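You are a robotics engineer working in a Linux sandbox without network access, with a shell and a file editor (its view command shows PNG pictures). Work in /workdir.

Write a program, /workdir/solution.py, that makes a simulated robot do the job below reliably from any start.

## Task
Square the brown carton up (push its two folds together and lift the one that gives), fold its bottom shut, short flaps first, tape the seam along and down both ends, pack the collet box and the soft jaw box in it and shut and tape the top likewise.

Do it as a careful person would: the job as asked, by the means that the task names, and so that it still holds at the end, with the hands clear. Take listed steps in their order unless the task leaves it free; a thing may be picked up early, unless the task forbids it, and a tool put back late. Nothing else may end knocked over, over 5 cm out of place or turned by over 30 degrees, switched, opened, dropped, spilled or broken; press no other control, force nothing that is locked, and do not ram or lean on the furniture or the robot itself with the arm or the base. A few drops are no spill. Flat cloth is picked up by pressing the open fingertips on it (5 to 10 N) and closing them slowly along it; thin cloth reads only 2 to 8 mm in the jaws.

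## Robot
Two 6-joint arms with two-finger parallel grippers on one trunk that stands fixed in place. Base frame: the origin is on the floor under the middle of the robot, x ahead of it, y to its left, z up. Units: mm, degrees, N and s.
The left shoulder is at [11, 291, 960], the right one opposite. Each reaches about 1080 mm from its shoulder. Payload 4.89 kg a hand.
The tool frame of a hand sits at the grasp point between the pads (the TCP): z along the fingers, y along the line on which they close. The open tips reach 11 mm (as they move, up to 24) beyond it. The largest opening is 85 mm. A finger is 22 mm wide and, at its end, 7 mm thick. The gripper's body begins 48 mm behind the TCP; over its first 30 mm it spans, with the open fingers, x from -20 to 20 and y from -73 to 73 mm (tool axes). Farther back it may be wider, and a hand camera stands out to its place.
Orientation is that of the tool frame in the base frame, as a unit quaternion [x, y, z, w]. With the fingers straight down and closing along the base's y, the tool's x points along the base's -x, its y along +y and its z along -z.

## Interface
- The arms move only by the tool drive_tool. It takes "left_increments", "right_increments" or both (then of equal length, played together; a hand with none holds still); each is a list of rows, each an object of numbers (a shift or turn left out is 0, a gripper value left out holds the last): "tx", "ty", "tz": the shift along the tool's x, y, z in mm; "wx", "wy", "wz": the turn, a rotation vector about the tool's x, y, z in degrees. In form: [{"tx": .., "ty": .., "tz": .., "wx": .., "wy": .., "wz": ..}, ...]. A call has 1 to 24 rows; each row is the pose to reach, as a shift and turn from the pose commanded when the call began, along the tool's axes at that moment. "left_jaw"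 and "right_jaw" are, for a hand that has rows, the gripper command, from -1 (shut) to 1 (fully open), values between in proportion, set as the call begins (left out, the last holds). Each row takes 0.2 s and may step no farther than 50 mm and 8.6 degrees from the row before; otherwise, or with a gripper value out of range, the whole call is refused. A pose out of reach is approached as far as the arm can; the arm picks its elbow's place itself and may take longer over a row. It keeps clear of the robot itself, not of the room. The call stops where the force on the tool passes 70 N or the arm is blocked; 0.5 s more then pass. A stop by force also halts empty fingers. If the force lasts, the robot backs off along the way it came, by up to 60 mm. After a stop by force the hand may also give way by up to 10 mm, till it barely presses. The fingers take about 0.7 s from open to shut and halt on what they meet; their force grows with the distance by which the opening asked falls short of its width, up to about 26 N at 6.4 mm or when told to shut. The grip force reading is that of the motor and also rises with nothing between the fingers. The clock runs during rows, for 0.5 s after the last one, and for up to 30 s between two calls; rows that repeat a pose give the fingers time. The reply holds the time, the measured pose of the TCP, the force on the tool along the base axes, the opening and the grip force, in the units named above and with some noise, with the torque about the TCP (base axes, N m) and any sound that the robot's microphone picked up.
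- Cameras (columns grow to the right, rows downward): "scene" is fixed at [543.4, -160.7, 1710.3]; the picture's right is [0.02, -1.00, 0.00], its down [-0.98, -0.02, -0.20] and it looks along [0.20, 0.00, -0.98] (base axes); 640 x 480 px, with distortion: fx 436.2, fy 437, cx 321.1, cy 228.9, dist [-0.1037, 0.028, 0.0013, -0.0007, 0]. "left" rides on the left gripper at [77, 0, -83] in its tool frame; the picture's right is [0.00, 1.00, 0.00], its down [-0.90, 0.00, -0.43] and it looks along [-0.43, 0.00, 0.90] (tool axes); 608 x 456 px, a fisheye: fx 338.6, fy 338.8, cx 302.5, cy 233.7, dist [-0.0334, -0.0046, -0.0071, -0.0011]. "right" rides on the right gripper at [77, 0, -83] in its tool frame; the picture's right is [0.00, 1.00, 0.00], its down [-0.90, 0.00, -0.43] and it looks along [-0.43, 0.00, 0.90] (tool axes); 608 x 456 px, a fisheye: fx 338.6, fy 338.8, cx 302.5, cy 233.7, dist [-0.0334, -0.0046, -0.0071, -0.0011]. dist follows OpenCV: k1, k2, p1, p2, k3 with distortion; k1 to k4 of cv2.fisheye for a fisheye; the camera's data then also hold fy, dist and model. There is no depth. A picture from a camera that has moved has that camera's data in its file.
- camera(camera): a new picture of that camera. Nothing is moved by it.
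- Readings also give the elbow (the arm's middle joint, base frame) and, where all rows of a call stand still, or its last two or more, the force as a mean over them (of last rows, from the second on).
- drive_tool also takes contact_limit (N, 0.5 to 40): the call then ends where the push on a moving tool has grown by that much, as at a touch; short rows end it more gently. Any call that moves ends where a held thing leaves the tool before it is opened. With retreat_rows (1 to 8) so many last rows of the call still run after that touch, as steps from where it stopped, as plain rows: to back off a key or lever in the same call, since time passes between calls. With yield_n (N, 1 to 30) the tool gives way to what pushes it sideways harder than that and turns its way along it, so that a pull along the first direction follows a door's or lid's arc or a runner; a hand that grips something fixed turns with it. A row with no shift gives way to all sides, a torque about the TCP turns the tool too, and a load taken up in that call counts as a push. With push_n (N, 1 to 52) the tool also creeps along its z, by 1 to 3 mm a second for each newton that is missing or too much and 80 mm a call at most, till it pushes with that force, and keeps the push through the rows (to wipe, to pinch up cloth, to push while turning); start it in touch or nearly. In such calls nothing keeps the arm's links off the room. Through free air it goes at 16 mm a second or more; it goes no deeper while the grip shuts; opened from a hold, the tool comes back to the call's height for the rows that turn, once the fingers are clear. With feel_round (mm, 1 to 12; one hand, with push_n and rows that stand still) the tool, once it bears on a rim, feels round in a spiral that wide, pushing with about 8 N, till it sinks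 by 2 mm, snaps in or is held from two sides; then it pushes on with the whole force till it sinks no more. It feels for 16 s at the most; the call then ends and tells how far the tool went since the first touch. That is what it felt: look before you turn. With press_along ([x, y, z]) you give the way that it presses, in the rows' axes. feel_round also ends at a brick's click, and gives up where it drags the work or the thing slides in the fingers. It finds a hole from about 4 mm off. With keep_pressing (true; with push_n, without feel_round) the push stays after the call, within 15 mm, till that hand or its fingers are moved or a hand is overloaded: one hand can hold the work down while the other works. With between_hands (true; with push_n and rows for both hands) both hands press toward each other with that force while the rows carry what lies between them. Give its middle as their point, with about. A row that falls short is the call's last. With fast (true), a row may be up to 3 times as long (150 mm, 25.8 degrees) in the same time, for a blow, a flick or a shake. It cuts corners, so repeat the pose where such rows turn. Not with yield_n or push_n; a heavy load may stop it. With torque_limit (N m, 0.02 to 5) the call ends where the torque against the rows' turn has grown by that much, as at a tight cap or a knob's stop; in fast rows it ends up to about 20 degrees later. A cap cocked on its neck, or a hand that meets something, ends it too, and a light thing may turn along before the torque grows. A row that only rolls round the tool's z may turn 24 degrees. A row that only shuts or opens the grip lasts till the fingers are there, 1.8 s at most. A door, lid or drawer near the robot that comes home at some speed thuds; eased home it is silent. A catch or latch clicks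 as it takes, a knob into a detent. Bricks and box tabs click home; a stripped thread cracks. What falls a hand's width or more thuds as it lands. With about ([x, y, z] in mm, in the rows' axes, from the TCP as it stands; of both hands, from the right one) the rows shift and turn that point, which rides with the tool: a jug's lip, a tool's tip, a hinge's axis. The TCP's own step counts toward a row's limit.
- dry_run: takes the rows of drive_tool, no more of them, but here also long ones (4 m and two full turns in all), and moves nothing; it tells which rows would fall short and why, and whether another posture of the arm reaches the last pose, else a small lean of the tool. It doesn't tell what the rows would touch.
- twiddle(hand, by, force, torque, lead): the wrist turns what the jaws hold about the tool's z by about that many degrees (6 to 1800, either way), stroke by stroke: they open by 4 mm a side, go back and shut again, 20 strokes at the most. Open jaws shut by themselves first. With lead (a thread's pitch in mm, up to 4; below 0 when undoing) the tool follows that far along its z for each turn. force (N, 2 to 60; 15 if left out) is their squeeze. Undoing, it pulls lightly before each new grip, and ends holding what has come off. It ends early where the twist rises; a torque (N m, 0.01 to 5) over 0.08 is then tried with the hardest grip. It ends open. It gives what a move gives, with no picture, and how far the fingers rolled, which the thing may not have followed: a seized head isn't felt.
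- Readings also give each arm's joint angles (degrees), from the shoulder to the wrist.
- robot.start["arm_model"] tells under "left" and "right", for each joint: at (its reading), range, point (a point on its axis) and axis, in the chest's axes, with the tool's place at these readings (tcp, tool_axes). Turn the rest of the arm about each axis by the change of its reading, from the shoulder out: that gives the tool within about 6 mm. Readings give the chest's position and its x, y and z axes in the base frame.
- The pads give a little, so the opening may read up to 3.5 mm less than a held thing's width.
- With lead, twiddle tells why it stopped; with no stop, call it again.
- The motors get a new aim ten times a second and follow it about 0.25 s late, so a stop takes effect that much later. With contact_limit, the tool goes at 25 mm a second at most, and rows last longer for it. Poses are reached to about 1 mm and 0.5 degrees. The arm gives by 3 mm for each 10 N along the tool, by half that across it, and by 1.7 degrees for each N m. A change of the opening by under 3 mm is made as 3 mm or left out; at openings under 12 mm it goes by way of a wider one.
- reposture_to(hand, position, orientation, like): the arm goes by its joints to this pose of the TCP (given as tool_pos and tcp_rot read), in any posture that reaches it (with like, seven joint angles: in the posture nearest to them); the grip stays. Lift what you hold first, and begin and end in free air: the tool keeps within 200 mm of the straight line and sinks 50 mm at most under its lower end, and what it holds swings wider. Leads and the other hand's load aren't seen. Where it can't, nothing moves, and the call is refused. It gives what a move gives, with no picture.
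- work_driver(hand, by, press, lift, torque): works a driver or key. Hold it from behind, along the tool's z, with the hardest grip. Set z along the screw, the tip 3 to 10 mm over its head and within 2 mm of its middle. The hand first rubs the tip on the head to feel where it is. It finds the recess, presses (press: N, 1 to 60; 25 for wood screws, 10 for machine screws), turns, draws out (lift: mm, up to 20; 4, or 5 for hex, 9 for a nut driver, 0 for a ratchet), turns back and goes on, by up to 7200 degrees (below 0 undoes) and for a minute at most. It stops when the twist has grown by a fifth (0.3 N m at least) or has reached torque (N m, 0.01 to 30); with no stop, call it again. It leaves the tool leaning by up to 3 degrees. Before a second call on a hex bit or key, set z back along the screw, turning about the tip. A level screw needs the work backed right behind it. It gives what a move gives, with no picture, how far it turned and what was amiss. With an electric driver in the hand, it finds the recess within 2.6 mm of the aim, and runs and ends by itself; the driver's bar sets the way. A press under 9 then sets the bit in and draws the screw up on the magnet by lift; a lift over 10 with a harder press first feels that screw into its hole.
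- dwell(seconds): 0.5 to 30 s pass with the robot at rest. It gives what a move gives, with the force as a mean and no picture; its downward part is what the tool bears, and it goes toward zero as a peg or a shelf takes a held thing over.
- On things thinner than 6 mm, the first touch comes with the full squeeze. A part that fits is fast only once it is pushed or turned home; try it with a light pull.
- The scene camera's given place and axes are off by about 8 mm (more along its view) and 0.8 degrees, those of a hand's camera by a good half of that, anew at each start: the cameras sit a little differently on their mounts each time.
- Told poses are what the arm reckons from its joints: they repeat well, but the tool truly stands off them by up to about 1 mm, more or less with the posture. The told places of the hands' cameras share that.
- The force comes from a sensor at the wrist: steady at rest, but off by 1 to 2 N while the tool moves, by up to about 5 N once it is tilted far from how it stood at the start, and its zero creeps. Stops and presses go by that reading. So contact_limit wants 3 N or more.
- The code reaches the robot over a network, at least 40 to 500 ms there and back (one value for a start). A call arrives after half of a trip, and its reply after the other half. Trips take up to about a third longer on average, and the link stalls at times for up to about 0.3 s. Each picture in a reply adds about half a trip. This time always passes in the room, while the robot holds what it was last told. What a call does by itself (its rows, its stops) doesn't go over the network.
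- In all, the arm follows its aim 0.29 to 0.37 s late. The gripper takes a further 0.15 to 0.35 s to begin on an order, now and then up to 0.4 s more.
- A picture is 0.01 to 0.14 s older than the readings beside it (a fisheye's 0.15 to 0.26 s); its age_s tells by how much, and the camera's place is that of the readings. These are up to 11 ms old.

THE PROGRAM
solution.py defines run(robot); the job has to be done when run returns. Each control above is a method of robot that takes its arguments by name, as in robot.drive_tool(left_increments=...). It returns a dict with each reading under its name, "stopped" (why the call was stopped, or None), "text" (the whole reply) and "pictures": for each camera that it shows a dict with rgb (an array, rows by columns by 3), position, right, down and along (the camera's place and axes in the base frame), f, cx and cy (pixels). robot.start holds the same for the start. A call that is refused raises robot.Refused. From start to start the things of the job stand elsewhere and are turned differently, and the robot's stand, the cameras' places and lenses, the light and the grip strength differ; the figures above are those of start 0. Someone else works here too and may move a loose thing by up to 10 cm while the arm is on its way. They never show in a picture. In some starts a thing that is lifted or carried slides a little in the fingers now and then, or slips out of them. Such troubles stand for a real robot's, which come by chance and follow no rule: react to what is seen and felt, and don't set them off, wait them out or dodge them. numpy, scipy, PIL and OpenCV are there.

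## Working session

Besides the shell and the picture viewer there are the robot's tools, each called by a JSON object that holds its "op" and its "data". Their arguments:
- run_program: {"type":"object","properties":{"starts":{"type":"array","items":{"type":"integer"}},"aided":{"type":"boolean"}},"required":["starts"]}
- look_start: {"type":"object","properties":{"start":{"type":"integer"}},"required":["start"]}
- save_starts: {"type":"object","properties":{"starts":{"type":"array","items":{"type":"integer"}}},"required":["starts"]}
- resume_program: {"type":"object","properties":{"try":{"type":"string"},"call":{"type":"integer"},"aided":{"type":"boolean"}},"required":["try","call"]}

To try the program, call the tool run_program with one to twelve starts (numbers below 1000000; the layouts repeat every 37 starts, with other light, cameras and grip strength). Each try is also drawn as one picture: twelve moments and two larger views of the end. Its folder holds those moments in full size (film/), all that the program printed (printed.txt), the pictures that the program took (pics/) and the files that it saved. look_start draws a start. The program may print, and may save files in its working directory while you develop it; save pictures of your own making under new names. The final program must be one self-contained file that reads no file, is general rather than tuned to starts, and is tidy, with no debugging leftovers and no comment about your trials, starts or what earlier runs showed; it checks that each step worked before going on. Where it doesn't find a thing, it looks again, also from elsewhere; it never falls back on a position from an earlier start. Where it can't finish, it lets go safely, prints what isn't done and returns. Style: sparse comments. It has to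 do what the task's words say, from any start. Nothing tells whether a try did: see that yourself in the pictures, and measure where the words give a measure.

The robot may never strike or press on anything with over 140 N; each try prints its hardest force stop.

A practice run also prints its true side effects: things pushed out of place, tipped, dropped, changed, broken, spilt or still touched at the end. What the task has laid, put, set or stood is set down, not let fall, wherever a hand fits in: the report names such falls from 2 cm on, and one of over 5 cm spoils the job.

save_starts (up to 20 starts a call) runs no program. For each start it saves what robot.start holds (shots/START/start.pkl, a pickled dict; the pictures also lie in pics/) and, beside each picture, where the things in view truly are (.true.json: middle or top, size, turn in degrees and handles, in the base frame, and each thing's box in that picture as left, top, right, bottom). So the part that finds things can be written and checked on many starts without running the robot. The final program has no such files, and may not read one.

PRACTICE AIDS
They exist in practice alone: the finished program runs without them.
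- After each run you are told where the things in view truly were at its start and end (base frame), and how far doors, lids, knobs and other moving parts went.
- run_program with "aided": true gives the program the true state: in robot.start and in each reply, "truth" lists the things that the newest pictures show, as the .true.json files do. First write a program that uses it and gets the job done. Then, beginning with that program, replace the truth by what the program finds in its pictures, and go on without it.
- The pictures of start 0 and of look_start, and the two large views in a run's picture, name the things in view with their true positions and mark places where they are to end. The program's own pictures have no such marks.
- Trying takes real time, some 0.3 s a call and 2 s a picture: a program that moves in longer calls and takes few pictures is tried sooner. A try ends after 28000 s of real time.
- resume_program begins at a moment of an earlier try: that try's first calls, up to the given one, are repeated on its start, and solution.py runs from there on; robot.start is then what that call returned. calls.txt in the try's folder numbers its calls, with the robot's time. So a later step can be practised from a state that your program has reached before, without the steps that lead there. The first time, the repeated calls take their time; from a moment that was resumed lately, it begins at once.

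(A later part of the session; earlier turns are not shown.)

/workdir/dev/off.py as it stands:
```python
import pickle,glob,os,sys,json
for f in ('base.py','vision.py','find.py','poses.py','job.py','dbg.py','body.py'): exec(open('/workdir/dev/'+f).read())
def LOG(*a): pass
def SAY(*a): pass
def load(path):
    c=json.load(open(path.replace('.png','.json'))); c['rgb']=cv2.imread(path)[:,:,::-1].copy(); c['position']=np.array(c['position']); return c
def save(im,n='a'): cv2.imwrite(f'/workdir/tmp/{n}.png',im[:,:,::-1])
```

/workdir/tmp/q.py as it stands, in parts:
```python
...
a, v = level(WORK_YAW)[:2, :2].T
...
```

{"op": "run_program", "data": {"starts": [300,301,302,303,304,305,306,307,308,309,310,311]}}

```text
start 300: the program ran to its end; ended at 999 s after 423 calls; force stops 0; side effects: none; picture: runs/055_start300/film.png
truly, at the start (base frame, mm): brown carton middle [682.0, -95.0, 742.0], turned -45.0 degrees; collet box middle [539.0, -20.0, 758.0], turned -142.0 degrees; brown carton inside top [651.0, -127.0, 813.0], turned -45.0 degrees; soft jaw box middle [639.0, 161.0, 760.0], turned -160.0 degrees; brown carton back bottom flap middle [720.0, -255.0, 751.0], turned to 0.0 degrees (shut 90.0, open 0.0); brown carton front bottom flap middle [621.0, -157.0, 742.0], turned to 0.0 degrees (shut 90.0, open 0.0); brown carton back wall middle [781.0, -194.0, 751.0], turned to 178.0 degrees (shut 90.0, open 0.0); brown carton left bottom flap middle [603.0, -132.0, 748.0], turned to 0.0 degrees (shut 90.0, open 0.0); brown carton left top flap middle [719.0, -16.0, 748.0], turned to 0.0 degrees (shut 90.0, open 0.0); brown carton left wall middle [661.0, -74.0, 748.0], turned to 2.0 degrees (shut 90.0, open 0.0); brown carton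 front top flap middle [743.0, -34.0, 742.0], turned to 0.0 degrees (shut 90.0, open 0.0); brown carton back top flap middle [842.0, -133.0, 751.0], turned to 0.0 degrees (shut 90.0, open 0.0); red tape gun middle [969.0, -341.0, 769.0], turned 55.0 degrees
truly, at the end (base frame, mm): brown carton middle [698.0, -36.0, 792.0], turned -46.0 degrees
truly, parts that move: brown carton back bottom flap turns from 90 (shut) to 0 (open) degrees: 0 at the start, 0 to 90.4 on the way, 90 at the end; brown carton front bottom flap turns from 90 (shut) to 0 (open) degrees: 0 at the start, 0 to 90.4 on the way, 90 at the end; brown carton back wall turns from 90 (shut) to 0 (open) degrees: 178 at the start, 45 to 178 on the way, 92.1 at the end; brown carton left bottom flap turns from 90 (shut) to 0 (open) degrees: 0 at the start, 0 to 154 on the way, 89.7 at the end; brown carton left top flap turns from 90 (shut) to 0 (open) degrees: 0 at the start, 0 to 116.4 on the way, 89.9 at the end; brown carton left wall turns from 90 (shut) to 0 (open) degrees: 2 at the start, 2 to 135 on the way, 87.9 at the end; brown carton front top flap turns from 90 (shut) to 0 (open) degrees: 0 at the start, -44.9 to 90.3 on the way, 90.2 at the end; brown carton back top flap turns from 90 (shut) to 0 (open) degrees: 0 at the start, -46.2 to 90.3 on the way, 90.1 at the end
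The carton is packed and taped.

start 301: the program ran to its end; ended at 1041 s after 448 calls; force stops 0; side effects: none; picture: runs/055_start301/film.png
truly, at the start (base frame, mm): brown carton middle [702.0, -193.0, 742.0], turned -31.0 degrees; collet box middle [549.0, 81.0, 758.0], turned -102.0 degrees; brown carton inside top [678.0, -231.0, 813.0], turned -31.0 degrees; soft jaw box middle [719.0, 53.0, 760.0], turned -139.0 degrees; brown carton back bottom flap middle [776.0, -339.0, 751.0], turned to 0.0 degrees (shut 90.0, open 0.0); brown carton front bottom flap middle [657.0, -267.0, 742.0], turned to 0.0 degrees (shut 90.0, open 0.0); brown carton left bottom flap middle [633.0, -247.0, 748.0], turned to 0.0 degrees (shut 90.0, open 0.0); brown carton left top flap middle [719.0, -107.0, 748.0], turned to 0.0 degrees (shut 90.0, open 0.0); leaflet middle [994.0, 138.0, 873.0], turned -47.0 degrees; brown carton front top flap middle [747.0, -119.0, 742.0], turned to 0.0 degrees (shut 90.0, open 0.0); brown carton back wall middle [821.0, -266.0, 751.0], turned to 178.0 degrees (shut 90.0, open 0.0); brown carton left wall middle [676.0, -177.0, 748.0], turned to 2.0 degrees (shut 90.0, open 0.0); brown carton back top flap middle [866.0, -192.0, 751.0], turned to 0.0 degrees (shut 90.0, open 0.0)
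truly, at the end (base frame, mm): brown carton middle [738.0, 4.0, 792.0], turned -45.0 degrees
truly, parts that move: brown carton back bottom flap turns from 90 (shut) to 0 (open) degrees: 0 at the start, 0 to 90.4 on the way, 90 at the end; brown carton front bottom flap turns from 90 (shut) to 0 (open) degrees: 0 at the start, 0 to 90.3 on the way, 90 at the end; brown carton left bottom flap turns from 90 (shut) to 0 (open) degrees: 0 at the start, 0 to 148.5 on the way, 89.7 at the end; brown carton left top flap turns from 90 (shut) to 0 (open) degrees: 0 at the start, 0 to 117.1 on the way, 89.9 at the end; brown carton front top flap turns from 90 (shut) to 0 (open) degrees: 0 at the start, -50.2 to 90.3 on the way, 90.3 at the end; brown carton back wall turns from 90 (shut) to 0 (open) degrees: 178 at the start, 45 to 178 on the way, 92.2 at the end; brown carton left wall turns from 90 (shut) to 0 (open) degrees: 2 at the start, 2 to 135 on the way, 87.8 at the end; brown carton back top flap turns from 90 (shut) to 0 (open) degrees: 0 at the start, -40.2 to 90.3 on the way, 90 at the end
The carton is packed and taped.

start 302: the program ran to its end; ended at 1254 s after 535 calls; force stops 0; side effects: none; picture: runs/055_start302/film.png
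truly, at the start (base frame, mm): brown carton middle [794.0, -87.0, 742.0], turned -50.0 degrees; collet box middle [530.0, -38.0, 758.0], turned -154.0 degrees; brown carton inside top [760.0, -116.0, 813.0], turned -50.0 degrees; soft jaw box middle [647.0, 30.0, 760.0], turned -108.0 degrees; brown carton back bottom flap middle [818.0, -250.0, 751.0], turned to 0.0 degrees (shut 90.0, open 0.0); brown carton front bottom flap middle [728.0, -143.0, 742.0], turned to 0.0 degrees (shut 90.0, open 0.0); brown carton right bottom flap middle [840.0, -270.0, 744.0], turned to -0.0 degrees (shut 90.0, open 0.0); brown carton left bottom flap middle [711.0, -117.0, 748.0], turned to 0.0 degrees (shut 90.0, open 0.0); brown carton back wall middle [884.0, -194.0, 751.0], turned to 178.0 degrees (shut 90.0, open 0.0); brown carton left wall middle [774.0, -64.0, 748.0], turned to 2.0 degrees (shut 90.0, open 0.0)
truly, at the end (base frame, mm): brown carton middle [733.0, 0.0, 792.0], turned -45.0 degrees
truly, parts that move: brown carton back bottom flap turns from 90 (shut) to 0 (open) degrees: 0 at the start, 0 to 90.3 on the way, 90 at the end; brown carton front bottom flap turns from 90 (shut) to 0 (open) degrees: 0 at the start, 0 to 90.3 on the way, 90 at the end; brown carton right bottom flap turns from 90 (shut) to 0 (open) degrees: -0 at the start, -0 to 149.4 on the way, 89.7 at the end; brown carton left bottom flap turns from 90 (shut) to 0 (open) degrees: 0 at the start, 0 to 150.5 on the way, 89.7 at the end; brown carton back wall turns from 90 (shut) to 0 (open) degrees: 178 at the start, 45 to 178 on the way, 92 at the end; brown carton left wall turns from 90 (shut) to 0 (open) degrees: 2 at the start, 2 to 135 on the way, 88 at the end; brown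 carton left top flap turns from 90 (shut) to 0 (open) degrees: 0 at the start, 0 to 117.5 on the way, 89.8 at the end; brown carton front top flap turns from 90 (shut) to 0 (open) degrees: 0 at the start, -50.4 to 90.2 on the way, 90.2 at the end
The carton is packed and taped.

start 303: the program ran to its end; ended at 985 s after 415 calls; force stops 0; side effects: none; picture: runs/055_start303/film.png
truly, at the start (base frame, mm): brown carton middle [735.0, -122.0, 742.0], turned -43.0 degrees; collet box middle [587.0, -14.0, 758.0], turned 111.0 degrees; brown carton inside top [705.0, -155.0, 813.0], turned -43.0 degrees; soft jaw box middle [544.0, 136.0, 760.0], turned 4.0 degrees; brown carton left bottom flap middle [657.0, -162.0, 748.0], turned to 0.0 degrees (shut 90.0, open 0.0); brown carton front bottom flap middle [677.0, -185.0, 742.0], turned to 0.0 degrees (shut 90.0, open 0.0); brown carton back bottom flap middle [779.0, -281.0, 751.0], turned to 0.0 degrees (shut 90.0, open 0.0); brown carton left wall middle [713.0, -102.0, 748.0], turned to 2.0 degrees (shut 90.0, open 0.0); brown carton left top flap middle [769.0, -41.0, 748.0], turned to 0.0 degrees (shut 90.0, open 0.0); brown carton back wall middle [838.0, -217.0, 751.0], turned to 178.0 degrees (shut 90.0, open 0.0); brown carton front top flap middle [794.0, -59.0, 742.0], turned to 0.0 degrees (shut 90.0, open 0.0); brown carton back top flap middle [897.0, -154.0, 751.0], turned to 0.0 degrees (shut 90.0, open 0.0)
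truly, at the end (base frame, mm): brown carton middle [699.0, -27.0, 792.0], turned -46.0 degrees
truly, parts that move: brown carton left bottom flap turns from 90 (shut) to 0 (open) degrees: 0 at the start, 0 to 151.8 on the way, 89.7 at the end; brown carton front bottom flap turns from 90 (shut) to 0 (open) degrees: 0 at the start, 0 to 90.4 on the way, 90 at the end; brown carton back bottom flap turns from 90 (shut) to 0 (open) degrees: 0 at the start, 0 to 90.3 on the way, 90 at the end; brown carton left wall turns from 90 (shut) to 0 (open) degrees: 2 at the start, 2 to 135 on the way, 87.6 at the end; brown carton left top flap turns from 90 (shut) to 0 (open) degrees: 0 at the start, 0 to 115.7 on the way, 89.7 at the end; brown carton back wall turns from 90 (shut) to 0 (open) degrees: 178 at the start, 45 to 178 on the way, 92.4 at the end; brown carton front top flap turns from 90 (shut) to 0 (open) degrees: 0 at the start, -49.9 to 89.9 on the way, 89.9 at the end; brown carton back top flap turns from 90 (shut) to 0 (open) degrees: 0 at the start, -41.9 to 90.1 on the way, 89.8 at the end
The carton is packed and taped.

start 304: the program ran to its end; ended at 1005 s after 417 calls; force stops 0; side effects: none; picture: runs/055_start304/film.png
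truly, at the start (base frame, mm): brown carton middle [655.0, -152.0, 742.0], turned -39.0 degrees; collet box middle [530.0, -50.0, 758.0], turned -134.0 degrees; brown carton inside top [627.0, -187.0, 813.0], turned -39.0 degrees; soft jaw box middle [641.0, 155.0, 760.0], turned 78.0 degrees; brown carton back bottom flap middle [710.0, -307.0, 751.0], turned to 0.0 degrees (shut 90.0, open 0.0); brown carton back wall middle [764.0, -239.0, 751.0], turned to 178.0 degrees (shut 90.0, open 0.0); brown carton left top flap middle [682.0, -69.0, 748.0], turned to 0.0 degrees (shut 90.0, open 0.0); brown carton front bottom flap middle [601.0, -220.0, 742.0], turned to 0.0 degrees (shut 90.0, open 0.0); brown carton left bottom flap middle [580.0, -198.0, 748.0], turned to 0.0 degrees (shut 90.0, open 0.0); brown carton front top flap middle [708.0, -85.0, 742.0], turned to 0.0 degrees (shut 90.0, open 0.0); leaflet middle [939.0, 143.0, 873.0], turned -53.0 degrees; brown carton left wall middle [631.0, -133.0, 748.0], turned to 2.0 degrees (shut 90.0, open 0.0); brown carton back top flap middle [818.0, -172.0, 751.0], turned to 0.0 degrees (shut 90.0, open 0.0); red tape gun middle [969.0, -344.0, 769.0], turned 63.0 degrees
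truly, at the end (base frame, mm): brown carton middle [714.0, 2.0, 792.0], turned -45.0 degrees
truly, parts that move: brown carton back bottom flap turns from 90 (shut) to 0 (open) degrees: 0 at the start, 0 to 90.3 on the way, 90 at the end; brown carton back wall turns from 90 (shut) to 0 (open) degrees: 178 at the start, 45 to 178 on the way, 92.4 at the end; brown carton left top flap turns from 90 (shut) to 0 (open) degrees: 0 at the start, 0 to 118.2 on the way, 89.8 at the end; brown carton front bottom flap turns from 90 (shut) to 0 (open) degrees: 0 at the start, 0 to 90.4 on the way, 90 at the end; brown carton left bottom flap turns from 90 (shut) to 0 (open) degrees: 0 at the start, 0 to 150.3 on the way, 89.7 at the end; brown carton front top flap turns from 90 (shut) to 0 (open) degrees: 0 at the start, -42 to 90.2 on the way, 90.2 at the end; brown carton left wall turns from 90 (shut) to 0 (open) degrees: 2 at the start, 2 to 135 on the way, 87.6 at the end; brown carton back top flap turns from 90 (shut) to 0 (open) degrees: 0 at the start, -48.5 to 90.3 on the way, 90.1 at the end
The carton is packed and taped.

start 305: the program ran to its end; ended at 1032 s after 444 calls; force stops 0; side effects: none; picture: runs/055_start305/film.png
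truly, at the start (base frame, mm): brown carton middle [781.0, 47.0, 742.0], turned -44.0 degrees; collet box middle [510.0, 76.0, 758.0], turned -80.0 degrees; brown carton inside top [750.0, 15.0, 813.0], turned -44.0 degrees; soft jaw box middle [617.0, 243.0, 760.0], turned 166.0 degrees; brown carton back bottom flap middle [823.0, -112.0, 751.0], turned to 0.0 degrees (shut 90.0, open 0.0); brown carton left wall middle [759.0, 68.0, 748.0], turned to 2.0 degrees (shut 90.0, open 0.0); brown carton front bottom flap middle [721.0, -16.0, 742.0], turned to 0.0 degrees (shut 90.0, open 0.0); brown carton left top flap middle [816.0, 127.0, 748.0], turned to 0.0 degrees (shut 90.0, open 0.0); brown carton left bottom flap middle [702.0, 8.0, 748.0], turned to 0.0 degrees (shut 90.0, open 0.0); brown carton front top flap middle [841.0, 109.0, 742.0], turned to 0.0 degrees (shut 90.0, open 0.0); brown carton back wall middle [882.0, -50.0, 751.0], turned to 178.0 degrees (shut 90.0, open 0.0)
truly, at the end (base frame, mm): brown carton middle [742.0, 14.0, 792.0], turned -46.0 degrees
truly, parts that move: brown carton back bottom flap turns from 90 (shut) to 0 (open) degrees: 0 at the start, 0 to 90.3 on the way, 90 at the end; brown carton left wall turns from 90 (shut) to 0 (open) degrees: 2 at the start, 2 to 135 on the way, 87.6 at the end; brown carton front bottom flap turns from 90 (shut) to 0 (open) degrees: 0 at the start, 0 to 90.3 on the way, 90 at the end; brown carton left top flap turns from 90 (shut) to 0 (open) degrees: 0 at the start, 0 to 116.2 on the way, 89.9 at the end; brown carton left bottom flap turns from 90 (shut) to 0 (open) degrees: 0 at the start, 0 to 151.1 on the way, 89.7 at the end; brown carton front top flap turns from 90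 (shut) to 0 (open) degrees: 0 at the start, -48.1 to 90.3 on the way, 90.2 at the end; brown carton back wall turns from 90 (shut) to 0 (open) degrees: 178 at the start, 45 to 178 on the way, 92.4 at the end; brown carton back top flap turns from 90 (shut) to 0 (open) degrees: 0 at the start, -43.5 to 90.3 on the way, 90.1 at the end
The carton is packed and taped.

start 306: the program ran to its end; ended at 1122 s after 459 calls; force stops 0; side effects: none; picture: runs/055_start306/film.png
truly, at the start (base frame, mm): brown carton middle [826.0, -157.0, 742.0], turned -65.0 degrees; collet box middle [532.0, 65.0, 758.0], turned 51.0 degrees; brown carton inside top [786.0, -176.0, 813.0], turned -65.0 degrees; soft jaw box middle [736.0, 77.0, 760.0], turned -156.0 degrees; brown carton front bottom flap middle [748.0, -194.0, 742.0], turned to 0.0 degrees (shut 90.0, open 0.0); brown carton left bottom flap middle [739.0, -165.0, 748.0], turned to 0.0 degrees (shut 90.0, open 0.0); brown carton back bottom flap middle [808.0, -321.0, 751.0], turned to 0.0 degrees (shut 90.0, open 0.0); brown carton left wall middle [813.0, -130.0, 748.0], turned to 2.0 degrees (shut 90.0, open 0.0); brown carton back wall middle [886.0, -284.0, 751.0], turned to 178.0 degrees (shut 90.0, open 0.0); leaflet middle [984.0, 119.0, 873.0], turned -39.0 degrees; brown carton left top flap middle [888.0, -95.0, 748.0], turned to 0.0 degrees (shut 90.0, open 0.0); brown carton front top flap middle [904.0, -120.0, 742.0], turned to 0.0 degrees (shut 90.0, open 0.0); brown carton back top flap middle [964.0, -247.0, 751.0], turned to 0.0 degrees (shut 90.0, open 0.0)
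truly, at the end (base frame, mm): brown carton middle [726.0, -9.0, 792.0], turned -46.0 degrees
truly, parts that move: brown carton front bottom flap turns from 90 (shut) to 0 (open) degrees: 0 at the start, 0 to 90.3 on the way, 90 at the end; brown carton left bottom flap turns from 90 (shut) to 0 (open) degrees: 0 at the start, 0 to 142 on the way, 89.7 at the end; brown carton back bottom flap turns from 90 (shut) to 0 (open) degrees: 0 at the start, 0 to 90.3 on the way, 90 at the end; brown carton left wall turns from 90 (shut) to 0 (open) degrees: 2 at the start, 2 to 135 on the way, 89.4 at the end; brown carton back wall turns from 90 (shut) to 0 (open) degrees: 178 at the start, 45 to 178 on the way, 90.6 at the end; brown carton left top flap turns from 90 (shut) to 0 (open) degrees: 0 at the start, 0 to 117.2 on the way, 89.7 at the end; brown carton front top flap turns from 90 (shut) to 0 (open) degrees: 0 at the start, -42.4 to 90 on the way, 89.9 at the end; brown carton back top flap turns from 90 (shut) to 0 (open) degrees: 0 at the start, -47.4 to 90.3 on the way, 89.9 at the end
The carton is packed and taped.

start 307: the program ran to its end; ended at 1018 s after 428 calls; force stops 0; side effects: none; picture: runs/055_start307/film.png
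truly, at the start (base frame, mm): brown carton middle [753.0, -25.0, 742.0], turned -45.0 degrees; collet box middle [544.0, 38.0, 758.0], turned -22.0 degrees; brown carton inside top [722.0, -56.0, 813.0], turned -45.0 degrees; soft jaw box middle [642.0, 238.0, 760.0], turned 148.0 degrees; brown carton front bottom flap middle [692.0, -86.0, 742.0], turned to 0.0 degrees (shut 90.0, open 0.0); brown carton left bottom flap middle [673.0, -62.0, 748.0], turned to 0.0 degrees (shut 90.0, open 0.0); brown carton back bottom flap middle [791.0, -185.0, 751.0], turned to 0.0 degrees (shut 90.0, open 0.0); brown carton left wall middle [732.0, -3.0, 748.0], turned to 2.0 degrees (shut 90.0, open 0.0); brown carton back wall middle [852.0, -124.0, 751.0], turned to 178.0 degrees (shut 90.0, open 0.0); brown carton left top flap middle [790.0, 55.0, 748.0], turned to 0.0 degrees (shut 90.0, open 0.0)
truly, at the end (base frame, mm): brown carton middle [745.0, 16.0, 792.0], turned -45.0 degrees
truly, parts that move: brown carton front bottom flap turns from 90 (shut) to 0 (open) degrees: 0 at the start, 0 to 90.4 on the way, 90 at the end; brown carton left bottom flap turns from 90 (shut) to 0 (open) degrees: 0 at the start, 0 to 149.8 on the way, 89.7 at the end; brown carton back bottom flap turns from 90 (shut) to 0 (open) degrees: 0 at the start, 0 to 90.4 on the way, 90 at the end; brown carton left wall turns from 90 (shut) to 0 (open) degrees: 2 at the start, 2 to 135 on the way, 88.1 at the end; brown carton back wall turns from 90 (shut) to 0 (open) degrees: 178 at the start, 45 to 178 on the way, 91.9 at the end; brown carton left top flap turns from 90 (shut) to 0 (open) degrees: 0 at the start, 0 to 116.3 on the way, 89.9 at the end; brown carton front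 top flap turns from 90 (shut) to 0 (open) degrees: 0 at the start, -41.8 to 90.3 on the way, 90.2 at the end; brown carton back top flap turns from 90 (shut) to 0 (open) degrees: 0 at the start, -49.6 to 90.3 on the way, 90.1 at the end
The carton is packed and taped.

start 308: the program ran to its end; ended at 1032 s after 417 calls; force stops 0; side effects: none; picture: runs/055_start308/film.png
truly, at the start (base frame, mm): brown carton middle [788.0, -60.0, 742.0], turned -45.0 degrees; collet box middle [650.0, 105.0, 758.0], turned -54.0 degrees; brown carton inside top [757.0, -92.0, 813.0], turned -45.0 degrees; soft jaw box middle [706.0, 231.0, 760.0], turned -72.0 degrees; brown carton back bottom flap middle [826.0, -220.0, 751.0], turned to 0.0 degrees (shut 90.0, open 0.0); brown carton front bottom flap middle [727.0, -121.0, 742.0], turned to 0.0 degrees (shut 90.0, open 0.0); brown carton left bottom flap middle [709.0, -97.0, 748.0], turned to 0.0 degrees (shut 90.0, open 0.0); brown carton back wall middle [887.0, -159.0, 751.0], turned to 178.0 degrees (shut 90.0, open 0.0); brown carton left wall middle [767.0, -39.0, 748.0], turned to 2.0 degrees (shut 90.0, open 0.0); brown carton back top flap middle [948.0, -98.0, 751.0], turned to 0.0 degrees (shut 90.0, open 0.0); brown carton front top flap middle [849.0, 1.0, 742.0], turned to 0.0 degrees (shut 90.0, open 0.0); brown carton left top flap middle [825.0, 19.0, 748.0], turned to 0.0 degrees (shut 90.0, open 0.0); red tape gun middle [1075.0, -305.0, 769.0], turned 55.0 degrees
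truly, at the end (base frame, mm): brown carton middle [742.0, 12.0, 792.0], turned -46.0 degrees
truly, parts that move: brown carton back bottom flap turns from 90 (shut) to 0 (open) degrees: 0 at the start, 0 to 90.3 on the way, 90 at the end; brown carton front bottom flap turns from 90 (shut) to 0 (open) degrees: 0 at the start, 0 to 90.4 on the way, 90 at the end; brown carton left bottom flap turns from 90 (shut) to 0 (open) degrees: 0 at the start, 0 to 154.2 on the way, 89.7 at the end; brown carton back wall turns from 90 (shut) to 0 (open) degrees: 178 at the start, 45 to 178 on the way, 91.4 at the end; brown carton left wall turns from 90 (shut) to 0 (open) degrees: 2 at the start, 2 to 135 on the way, 88.6 at the end; brown carton back top flap turns from 90 (shut) to 0 (open) degrees: 0 at the start, -41.4 to 90.3 on the way, 90.1 at the end; brown carton front top flap turns from 90 (shut) to 0 (open) degrees: 0 at the start, -49.1 to 90.3 on the way, 90.2 at the end; brown carton left top flap turns from 90 (shut) to 0 (open) degrees: 0 at the start, 0 to 116.8 on the way, 89.9 at the end
The carton is packed and taped.

start 309: the program ran to its end; ended at 1403 s after 574 calls; force stops 0; side effects: none; picture: runs/055_start309/film.png
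truly, at the start (base frame, mm): brown carton middle [691.0, -124.0, 742.0], turned 39.0 degrees; collet box middle [744.0, 165.0, 758.0], turned -31.0 degrees; brown carton inside top [719.0, -159.0, 813.0], turned 39.0 degrees; soft jaw box middle [643.0, 61.0, 760.0], turned 19.0 degrees; brown carton left wall middle [668.0, -143.0, 748.0], turned to 2.0 degrees (shut 90.0, open 0.0); brown carton left bottom flap middle [720.0, -207.0, 748.0], turned to 0.0 degrees (shut 90.0, open 0.0); brown carton left top flap middle [616.0, -79.0, 748.0], turned to 0.0 degrees (shut 90.0, open 0.0); brown carton front bottom flap middle [745.0, -191.0, 742.0], turned to 0.0 degrees (shut 90.0, open 0.0); brown carton back top flap middle [746.0, 31.0, 751.0], turned to 0.0 degrees (shut 90.0, open 0.0); brown carton front top flap middle [637.0, -57.0, 742.0], turned to 0.0 degrees (shut 90.0, open 0.0); brown carton back wall middle [800.0, -36.0, 751.0], turned to 178.0 degrees (shut 90.0, open 0.0); brown carton back bottom flap middle [854.0, -103.0, 751.0], turned to 0.0 degrees (shut 90.0, open 0.0)
truly, at the end (base frame, mm): brown carton middle [740.0, 9.0, 792.0], turned -47.0 degrees
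truly, parts that move: brown carton left wall turns from 90 (shut) to 0 (open) degrees: 2 at the start, 2 to 135 on the way, 88.2 at the end; brown carton left bottom flap turns from 90 (shut) to 0 (open) degrees: 0 at the start, 0 to 150.4 on the way, 89.7 at the end; brown carton left top flap turns from 90 (shut) to 0 (open) degrees: 0 at the start, 0 to 116.6 on the way, 89.7 at the end; brown carton front bottom flap turns from 90 (shut) to 0 (open) degrees: 0 at the start, 0 to 90.3 on the way, 90 at the end; brown carton back top flap turns from 90 (shut) to 0 (open) degrees: 0 at the start, -42.7 to 90.3 on the way, 89.9 at the end; brown carton front top flap turns from 90 (shut) to 0 (open) degrees: 0 at the start, -48.1 to 90.1 on the way, 90 at the end; brown carton back wall turns from 90 (shut) to 0 (open) degrees: 178 at the start, 45 to 178 on the way, 91.8 at the end; brown carton back bottom flap turns from 90 (shut) to 0 (open) degrees: 0 at the start, 0 to 90.3 on the way, 90 at the end
The carton is packed and taped.

start 310: the program ran to its end; ended at 1136 s after 424 calls; force stops 0; side effects: none; picture: runs/055_start310/film.png
truly, at the start (base frame, mm): brown carton middle [660.0, -93.0, 742.0], turned -53.0 degrees; collet box middle [747.0, 137.0, 758.0], turned -161.0 degrees; brown carton inside top [624.0, -119.0, 813.0], turned -53.0 degrees; soft jaw box middle [617.0, 224.0, 760.0], turned 106.0 degrees; brown carton front bottom flap middle [591.0, -144.0, 742.0], turned to 0.0 degrees (shut 90.0, open 0.0); brown carton left bottom flap middle [576.0, -118.0, 748.0], turned to 0.0 degrees (shut 90.0, open 0.0); brown carton back bottom flap middle [674.0, -257.0, 751.0], turned to 0.0 degrees (shut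 90.0, open 0.0); brown carton left top flap middle [709.0, -20.0, 748.0], turned to 0.0 degrees (shut 90.0, open 0.0); leaflet middle [1023.0, 167.0, 873.0], turned -42.0 degrees; brown carton left wall middle [642.0, -69.0, 748.0], turned to 2.0 degrees (shut 90.0, open 0.0); brown carton front top flap middle [730.0, -41.0, 742.0], turned to 0.0 degrees (shut 90.0, open 0.0); brown carton back wall middle [744.0, -205.0, 751.0], turned to 178.0 degrees (shut 90.0, open 0.0)
truly, at the end (base frame, mm): brown carton middle [746.0, 15.0, 792.0], turned -45.0 degrees
truly, parts that move: brown carton front bottom flap turns from 90 (shut) to 0 (open) degrees: 0 at the start, 0 to 90.4 on the way, 90 at the end; brown carton left bottom flap turns from 90 (shut) to 0 (open) degrees: 0 at the start, 0 to 150.2 on the way, 89.7 at the end; brown carton back bottom flap turns from 90 (shut) to 0 (open) degrees: 0 at the start, 0 to 90.3 on the way, 90 at the end; brown carton left top flap turns from 90 (shut) to 0 (open) degrees: 0 at the start, 0 to 115.9 on the way, 89.9 at the end; brown carton left wall turns from 90 (shut) to 0 (open) degrees: 2 at the start, 2 to 135 on the way, 88.1 at the end; brown carton front top flap turns from 90 (shut) to 0 (open) degrees: 0 at the start, -41.1 to 90.3 on the way, 90.2 at the end; brown carton back wall turns from 90 (shut) to 0 (open) degrees: 178 at the start, 45 to 178 on the way, 91.9 at the end; brown carton back top flap turns from 90 (shut) to 0 (open) degrees: 0 at the start, -50.5 to 90.3 on the way, 90.1 at the end
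The carton is packed and taped.

start 311: the program ran to its end; ended at 1021 s after 414 calls; force stops 0; side effects: none; picture: runs/055_start311/film.png
truly, at the start (base frame, mm): brown carton middle [727.0, 47.0, 742.0], turned -62.0 degrees; collet box middle [502.0, 76.0, 758.0], turned -19.0 degrees; brown carton inside top [688.0, 26.0, 813.0], turned -62.0 degrees; soft jaw box middle [647.0, 238.0, 760.0], turned 76.0 degrees; brown carton back bottom flap middle [718.0, -117.0, 751.0], turned to 0.0 degrees (shut 90.0, open 0.0); brown carton front bottom flap middle [651.0, 6.0, 742.0], turned to 0.0 degrees (shut 90.0, open 0.0); brown carton left bottom flap middle [641.0, 34.0, 748.0], turned to 0.0 degrees (shut 90.0, open 0.0); brown carton left wall middle [713.0, 73.0, 748.0], turned to 2.0 degrees (shut 90.0, open 0.0); brown carton back wall middle [794.0, -76.0, 751.0], turned to 178.0 degrees (shut 90.0, open 0.0); brown carton left top flap middle [786.0, 112.0, 748.0], turned to 0.0 degrees (shut 90.0, open 0.0)
truly, at the end (base frame, mm): brown carton middle [716.0, 43.0, 792.0], turned -46.0 degrees
truly, parts that move: brown carton back bottom flap turns from 90 (shut) to 0 (open) degrees: 0 at the start, 0 to 90.3 on the way, 90 at the end; brown carton front bottom flap turns from 90 (shut) to 0 (open) degrees: 0 at the start, 0 to 90.3 on the way, 90 at the end; brown carton left bottom flap turns from 90 (shut) to 0 (open) degrees: 0 at the start, 0 to 150.4 on the way, 89.7 at the end; brown carton left wall turns from 90 (shut) to 0 (open) degrees: 2 at the start, 2 to 135 on the way, 88.3 at the end; brown carton back wall turns from 90 (shut) to 0 (open) degrees: 178 at the start, 45 to 178 on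 the way, 91.7 at the end; brown carton left top flap turns from 90 (shut) to 0 (open) degrees: 0 at the start, 0 to 116.1 on the way, 89.9 at the end; brown carton front top flap turns from 90 (shut) to 0 (open) degrees: 0 at the start, -42 to 90.3 on the way, 90.2 at the end; brown carton back top flap turns from 90 (shut) to 0 (open) degrees: 0 at the start, -49.2 to 90.3 on the way, 90.1 at the end
The carton is packed and taped.
```

```bash
cd /workdir; cp solution.py dev/final_055.py; ls runs/055_start302 runs/055_start302/film; head -c 1200 runs/055_start302/calls.txt; echo; grep -il "left the tool" runs/055*/calls.txt; cat tmp/v.py
```

```text
runs/055_start302:
calls.txt
film
film.png
pics
printed.txt
solution.py

runs/055_start302/film:
00_0s.png
01_44s.png
02_75s.png
03_133s.png
04_195s.png
05_307s.png
06_429s.png
07_626s.png
08_731s.png
09_902s.png
10_1040s.png
11_1254s.png
1 2.9 s drive_tool
2 3.0 s camera
3 7.7 s drive_tool
4 8.8 s dwell
5 9.0 s camera
6 13.4 s drive_tool
7 14.5 s dwell
8 14.6 s camera
9 19.2 s drive_tool
10 20.4 s dwell
11 20.5 s camera
12 26.1 s drive_tool
13 28.8 s drive_tool
14 33.1 s drive_tool
15 34.3 s dwell
16 34.4 s camera
17 38.8 s drive_tool
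18 39.9 s dwell
19 40.0 s camera
20 44.4 s drive_tool
21 45.6 s dwell
22 45.7 s camera
23 51.3 s drive_tool
24 54.0 s drive_tool
25 54.1 s camera
26 56.2 s camera
27 61.8 s drive_tool
28 62.9 s dwell
29 63.0 s camera
30 68.7 s drive_tool
31 72.5 s drive_tool
32 74.8 s drive_tool
33 76.9 s drive_tool
34 78.4 s drive_tool
35 82.2 s drive_tool
36 83.5 s drive_tool
37 88.8 s drive_tool
38 89.9 s dwell
39 90.1 s camera
40 91.6 s drive_tool
41 92.8 s dwell
42 92.9 s camera
43 98.7 s drive_tool
44 100.4 s drive_tool
45 102.7 s drive_tool
46 104.8 s drive_tool
47 106.3 s drive_tool
48 111.8 s drive_tool
49 113.0 s drive_tool
50 114.6 s drive_tool
51 116.5 s drive_tool
52 117.8 s drive_tool
53 119.8 s drive_tool
54 120.9 s dwell
55 121.0 s camera
56 123.8 s drive_tool
57 124.9 s dwell
58 125.0 s camera
59 130.9 s drive_tool
60 132.8 s drive_tool
61 135.1 s drive_tool
62 137.4 s drive_tool
63 1
exec(open('/workdir/dev/off.py').read())
run=sys.argv[1]
fs=sorted(glob.glob(f'/workdir/runs/{run}*/k*_taped.pkl'))
ims=[pickle.load(open(f,'rb'))['pic']['rgb'] for f in fs]
print(fs)
save(np.vstack([np.hstack(ims[i:i+2]) for i in range(0,len(ims),2)]))
```

View /workdir/runs/055_start309/film.png

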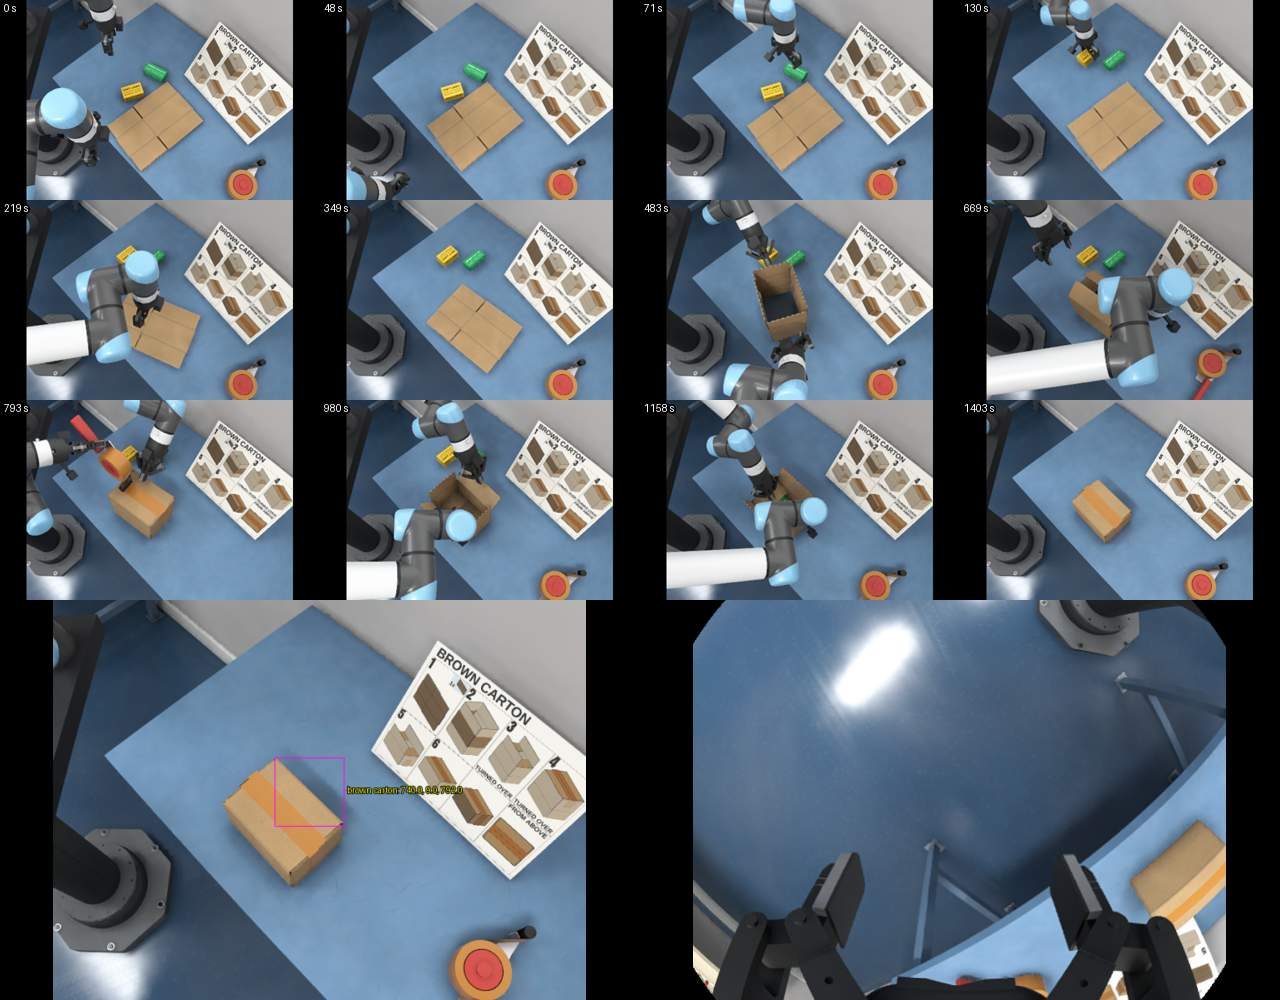

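```bash
cd /workdir; ls runs/055_start300/pics | grep png | tr '\n' ' '; echo; cat runs/055_start300/pics/$(ls runs/055_start300/pics | grep json | tail -1); cat dev/off.py
```

```text
000_left.png 000_right.png 000_scene.png 002_scene.png 006_left.png 010_left.png 014_left.png 019_right.png 023_right.png 027_right.png 031_scene.png 032_scene.png 036_left.png 050_left.png 054_left.png 065_left.png 082_left.png 087_right.png 099_right.png 116_left.png 117_right.png 130_left.png 131_right.png 145_left.png 146_right.png 158_left.png 159_right.png 171_left.png 172_right.png 182_left.png 183_right.png 187_right.png 196_right.png 199_left.png 204_right.png 206_right.png 216_right.png 222_right.png 247_left.png 248_right.png 260_left.png 261_right.png 275_left.png 276_right.png 290_left.png 291_right.png 301_left.png 302_right.png 311_left.png 312_right.png 318_left.png 321_left.png 337_left.png 338_right.png 344_left.png 347_left.png 363_left.png 364_right.png 369_left.png 381_left.png 382_right.png 397_left.png 398_right.png 409_left.png 410_right.png 413_right.png 421_right.png 424_left.png 430_right.png 432_right.png 442_right.png 447_right.png 471_left.png 472_right.png 476_right.png 
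{"position": [836.7, -382.9, 1084.5], "right": [-0.3465, 0.9381, -0.0038], "down": [0.8467, 0.3145, 0.4293], "along": [0.4038, 0.1455, -0.9032], "f": 338.6, "cx": 302.5, "cy": 233.7, "fy": 338.8, "dist": [-0.0334, -0.0046, -0.0071, -0.0011], "model": "fisheye", "age_s": 0.181}import pickle,glob,os,sys,json
for f in ('base.py','vision.py','find.py','poses.py','job.py','dbg.py','body.py'): exec(open('/workdir/dev/'+f).read())
def LOG(*a): pass
def SAY(*a): pass
def load(path):
    c=json.load(open(path.replace('.png','.json'))); c['rgb']=cv2.imread(path)[:,:,::-1].copy(); c['position']=np.array(c['position']); return c
def save(im,n='a'): cv2.imwrite(f'/workdir/tmp/{n}.png',im[:,:,::-1])
```

```bash
cd /workdir; cat > tmp/ver.py <<'EOF'
import sys,glob,os,cv2,numpy as np
rows=[]
for d in sorted(glob.glob(f'/workdir/runs/{sys.argv[1]}_*')):
    P=sorted((int(os.path.basename(f).split('_')[0]),os.path.basename(f).split('_')[1][:-4],f) for f in glob.glob(d+'/pics/*.png'))
    P=[p for p in P if p[0]>0 and p[1]!='scene']
    ev=[];i=0
    while i<len(P):
        if i+1<len(P) and P[i][1]=='left' and P[i+1][1]=='right' and P[i+1][0]==P[i][0]+1: ev.append(('pair',P[i][2],P[i+1][2])); i+=2
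        else: ev.append((P[i][1],P[i][2])); i+=1
    k=[e[0][0] for e in ev]; s=''.join(k)
    taped=[i for i in range(4,len(ev)) if s[i-4:i+1]=='rrrrp']
    top=taped[-1]
    ins=max(i for i in range(1,top) if s[i-1:i+2]=='plp')
    first_in=min(i for i in range(taped[0],ins) if s[i-1:i+2]=='pll')
    bottom=max(t for t in taped if t<first_in)
    ims=[cv2.imread(f) for f in (*ev[bottom][1:],ev[ins][1],*ev[top][1:])]
    row=np.hstack([cv2.resize(im[20:340,90:515],(255,192),interpolation=cv2.INTER_AREA) for im in ims])
    cv2.putText(row,d.split('start')[1],(2,14),0,.5,(255,255,255),2); rows.append(row)
    print(d.split('_')[1],len(taped),s[s.index('p'):])
for n in range(0,len(rows),6): cv2.imwrite(f'/workdir/tmp/ver{n//6}.png',np.vstack(rows[n:n+6]))
EOF
python3 tmp/ver.py 055
```

```text
start300 2 pppppprrlrrrrppppppllpllplppprrlrrrrpr
start301 2 pppppprrrlrrrrpppppppllpllplppprrlrrrrprr
start302 2 pppppprrrlrrrrppppppllpllplppprrlrpprrrlrrrrprr
start303 2 pppppprrlrrrrppppppllpllplppprrlrrrrpr
start304 2 pppppprrlrrrrppppppllpllplppprrlrrrrpr
start305 2 pppppprrlrrrrppppppllpllplppprrrrrlrrrrprr
start306 2 pppppprrrlrrrrppppppllpllplppprrlrrrrprr
start307 2 pppppprrlrrrrppppppllpllplppprrrrrlrrrrpr
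start308 2 pppppprrrlrrrrppppppllpllplppprrlrrrrprr
start309 3 pppppprrrlrpprrrlrrrrppppppllpllplppprrlrrrrprr
start310 2 pppppprrlrrrrppppppllpllplppprrrlrrrrpr
start311 2 ppppprrlrrrrppppppllpllplppprrlrrrrpr
```

View /workdir/tmp/ver0.png

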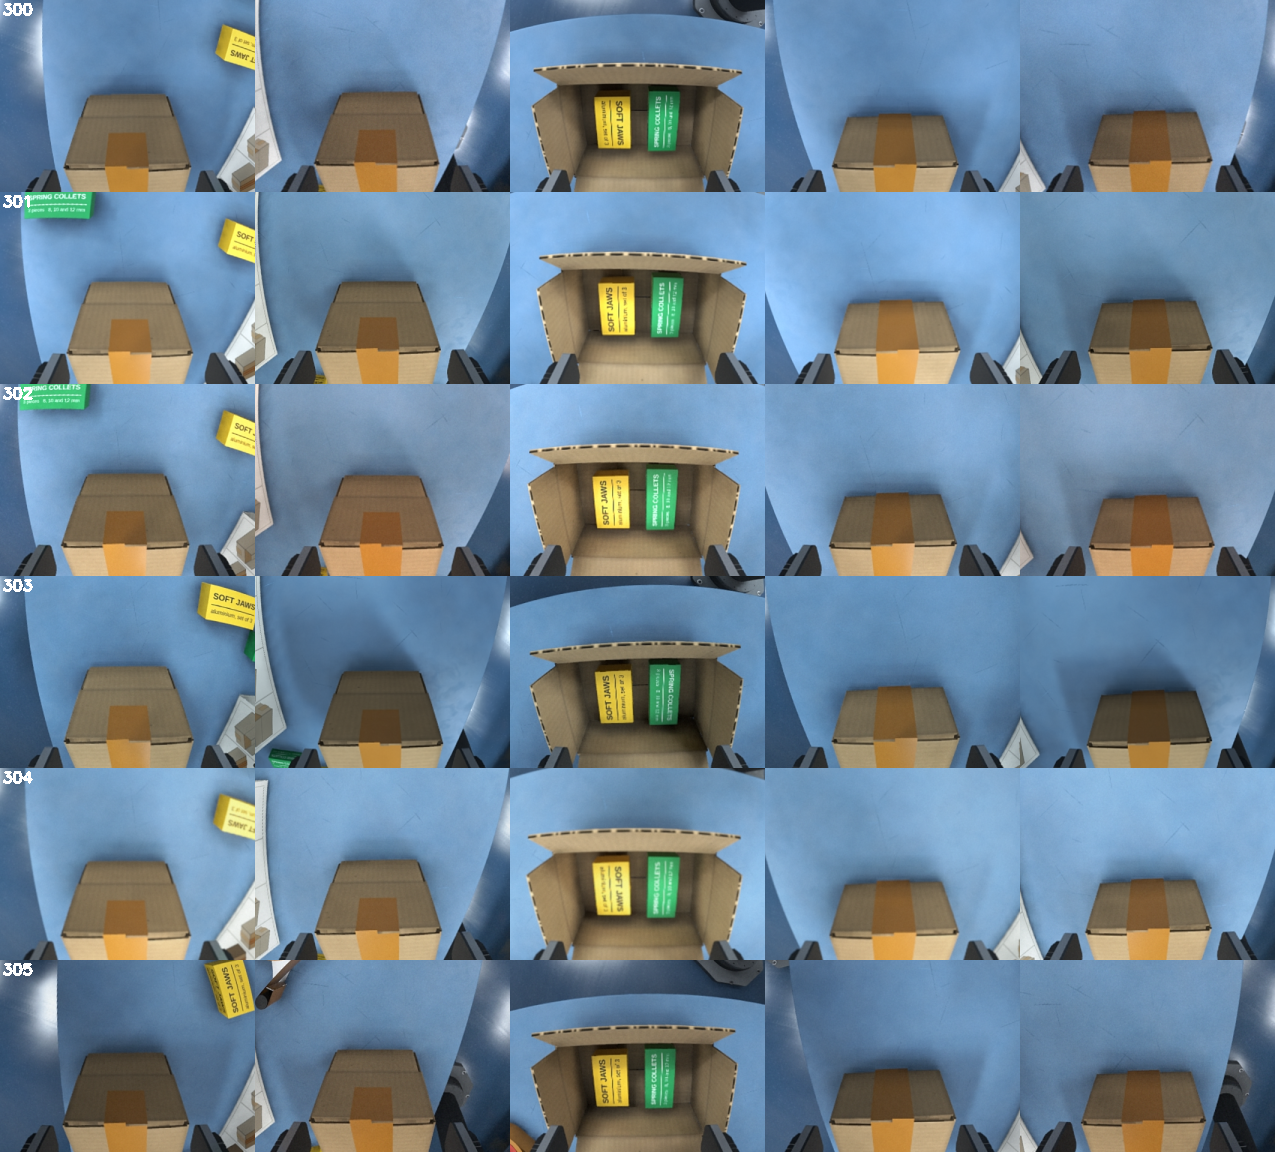

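View /workdir/tmp/ver1.png

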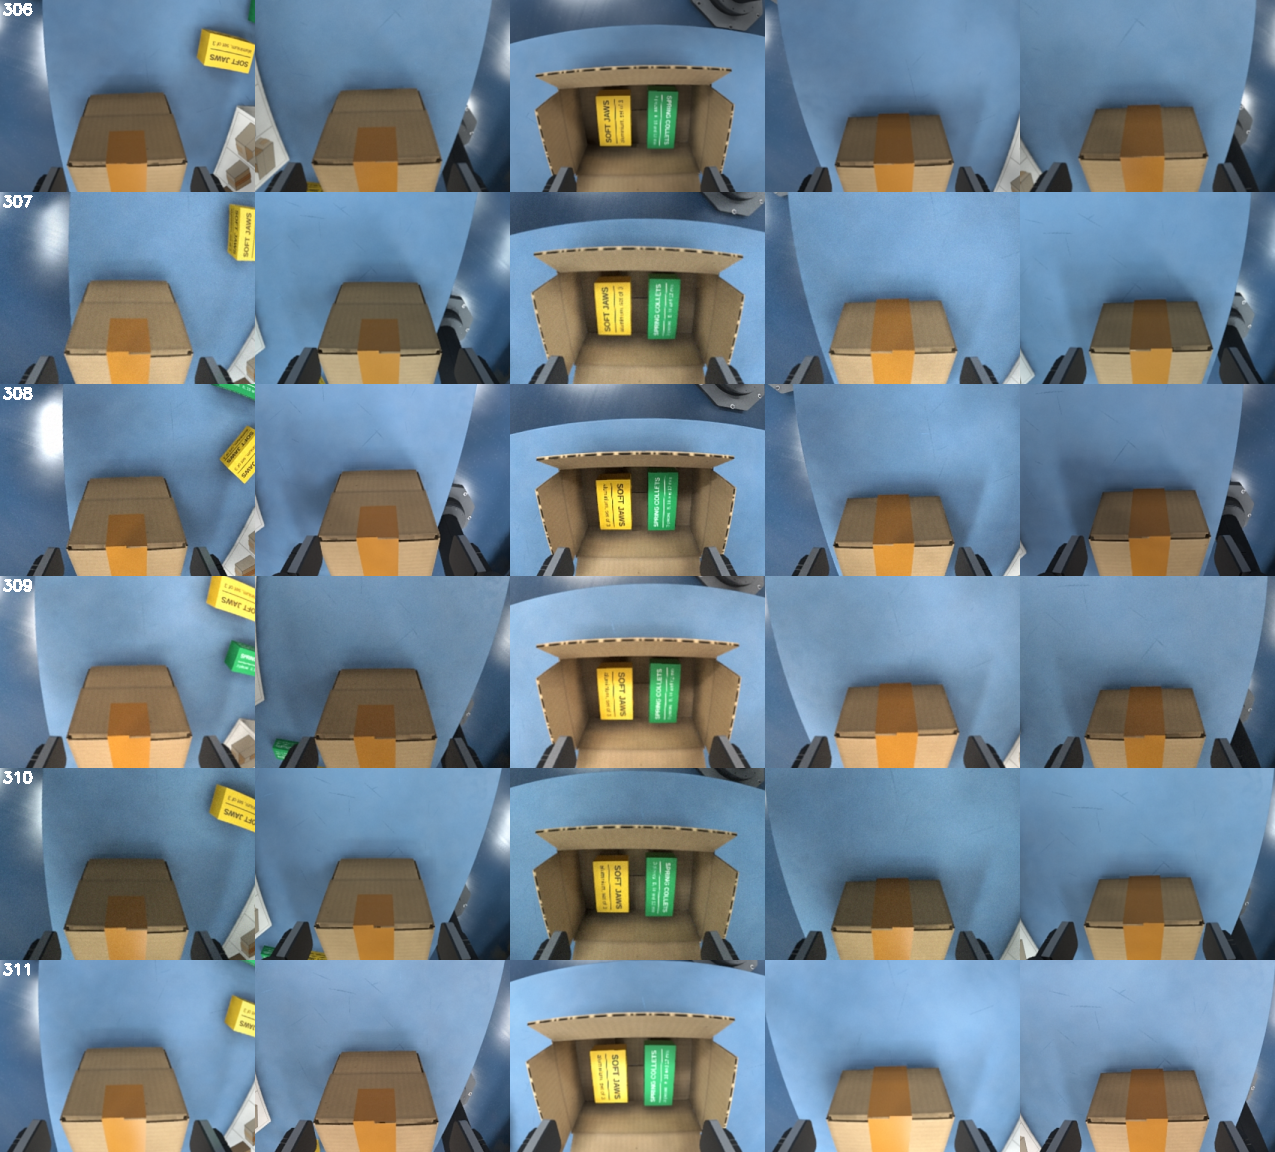

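```bash
cd /workdir; cat > tmp/ab.py <<'EOF'
import sys,glob,os,cv2,numpy as np
rows=[]
for d in sys.argv[1:]:
    P=sorted((int(os.path.basename(f).split('_')[0]),os.path.basename(f).split('_')[1][:-4],f) for f in glob.glob(f'/workdir/runs/{d}/pics/*.png'))
    P=[p for p in P if p[0]>0 and p[1]!='scene']
    s=''.join(p[1][0] for p in P); i=s.index('rlrlrlrrrr',s.index('rrlrlr',20)) if 0 else None
    import re
    m=[m for m in re.finditer('rrlrlrlrr',s)]
    for x in m:
        i=x.start()
        if P[i+3][0]!=P[i+2][0]+1:
            print(d,[P[k][:2] for k in range(i,i+10)])
            rows.append(np.hstack([cv2.resize(cv2.imread(P[k][2]),(320,240)) for k in (i+1,i+3,i+5,i+8)]))
cv2.imwrite('/workdir/tmp/a.png',np.vstack(rows))
EOF
python3 tmp/ab.py 055_start302 055_start309
```

```text
055_start302 [(463, 'right'), (471, 'right'), (474, 'left'), (479, 'right'), (493, 'left'), (494, 'right'), (504, 'left'), (505, 'right'), (508, 'right'), (519, 'right')]
055_start309 [(283, 'right'), (292, 'right'), (295, 'left'), (300, 'right'), (315, 'left'), (316, 'right'), (327, 'left'), (328, 'right'), (331, 'right'), (343, 'right')]
```

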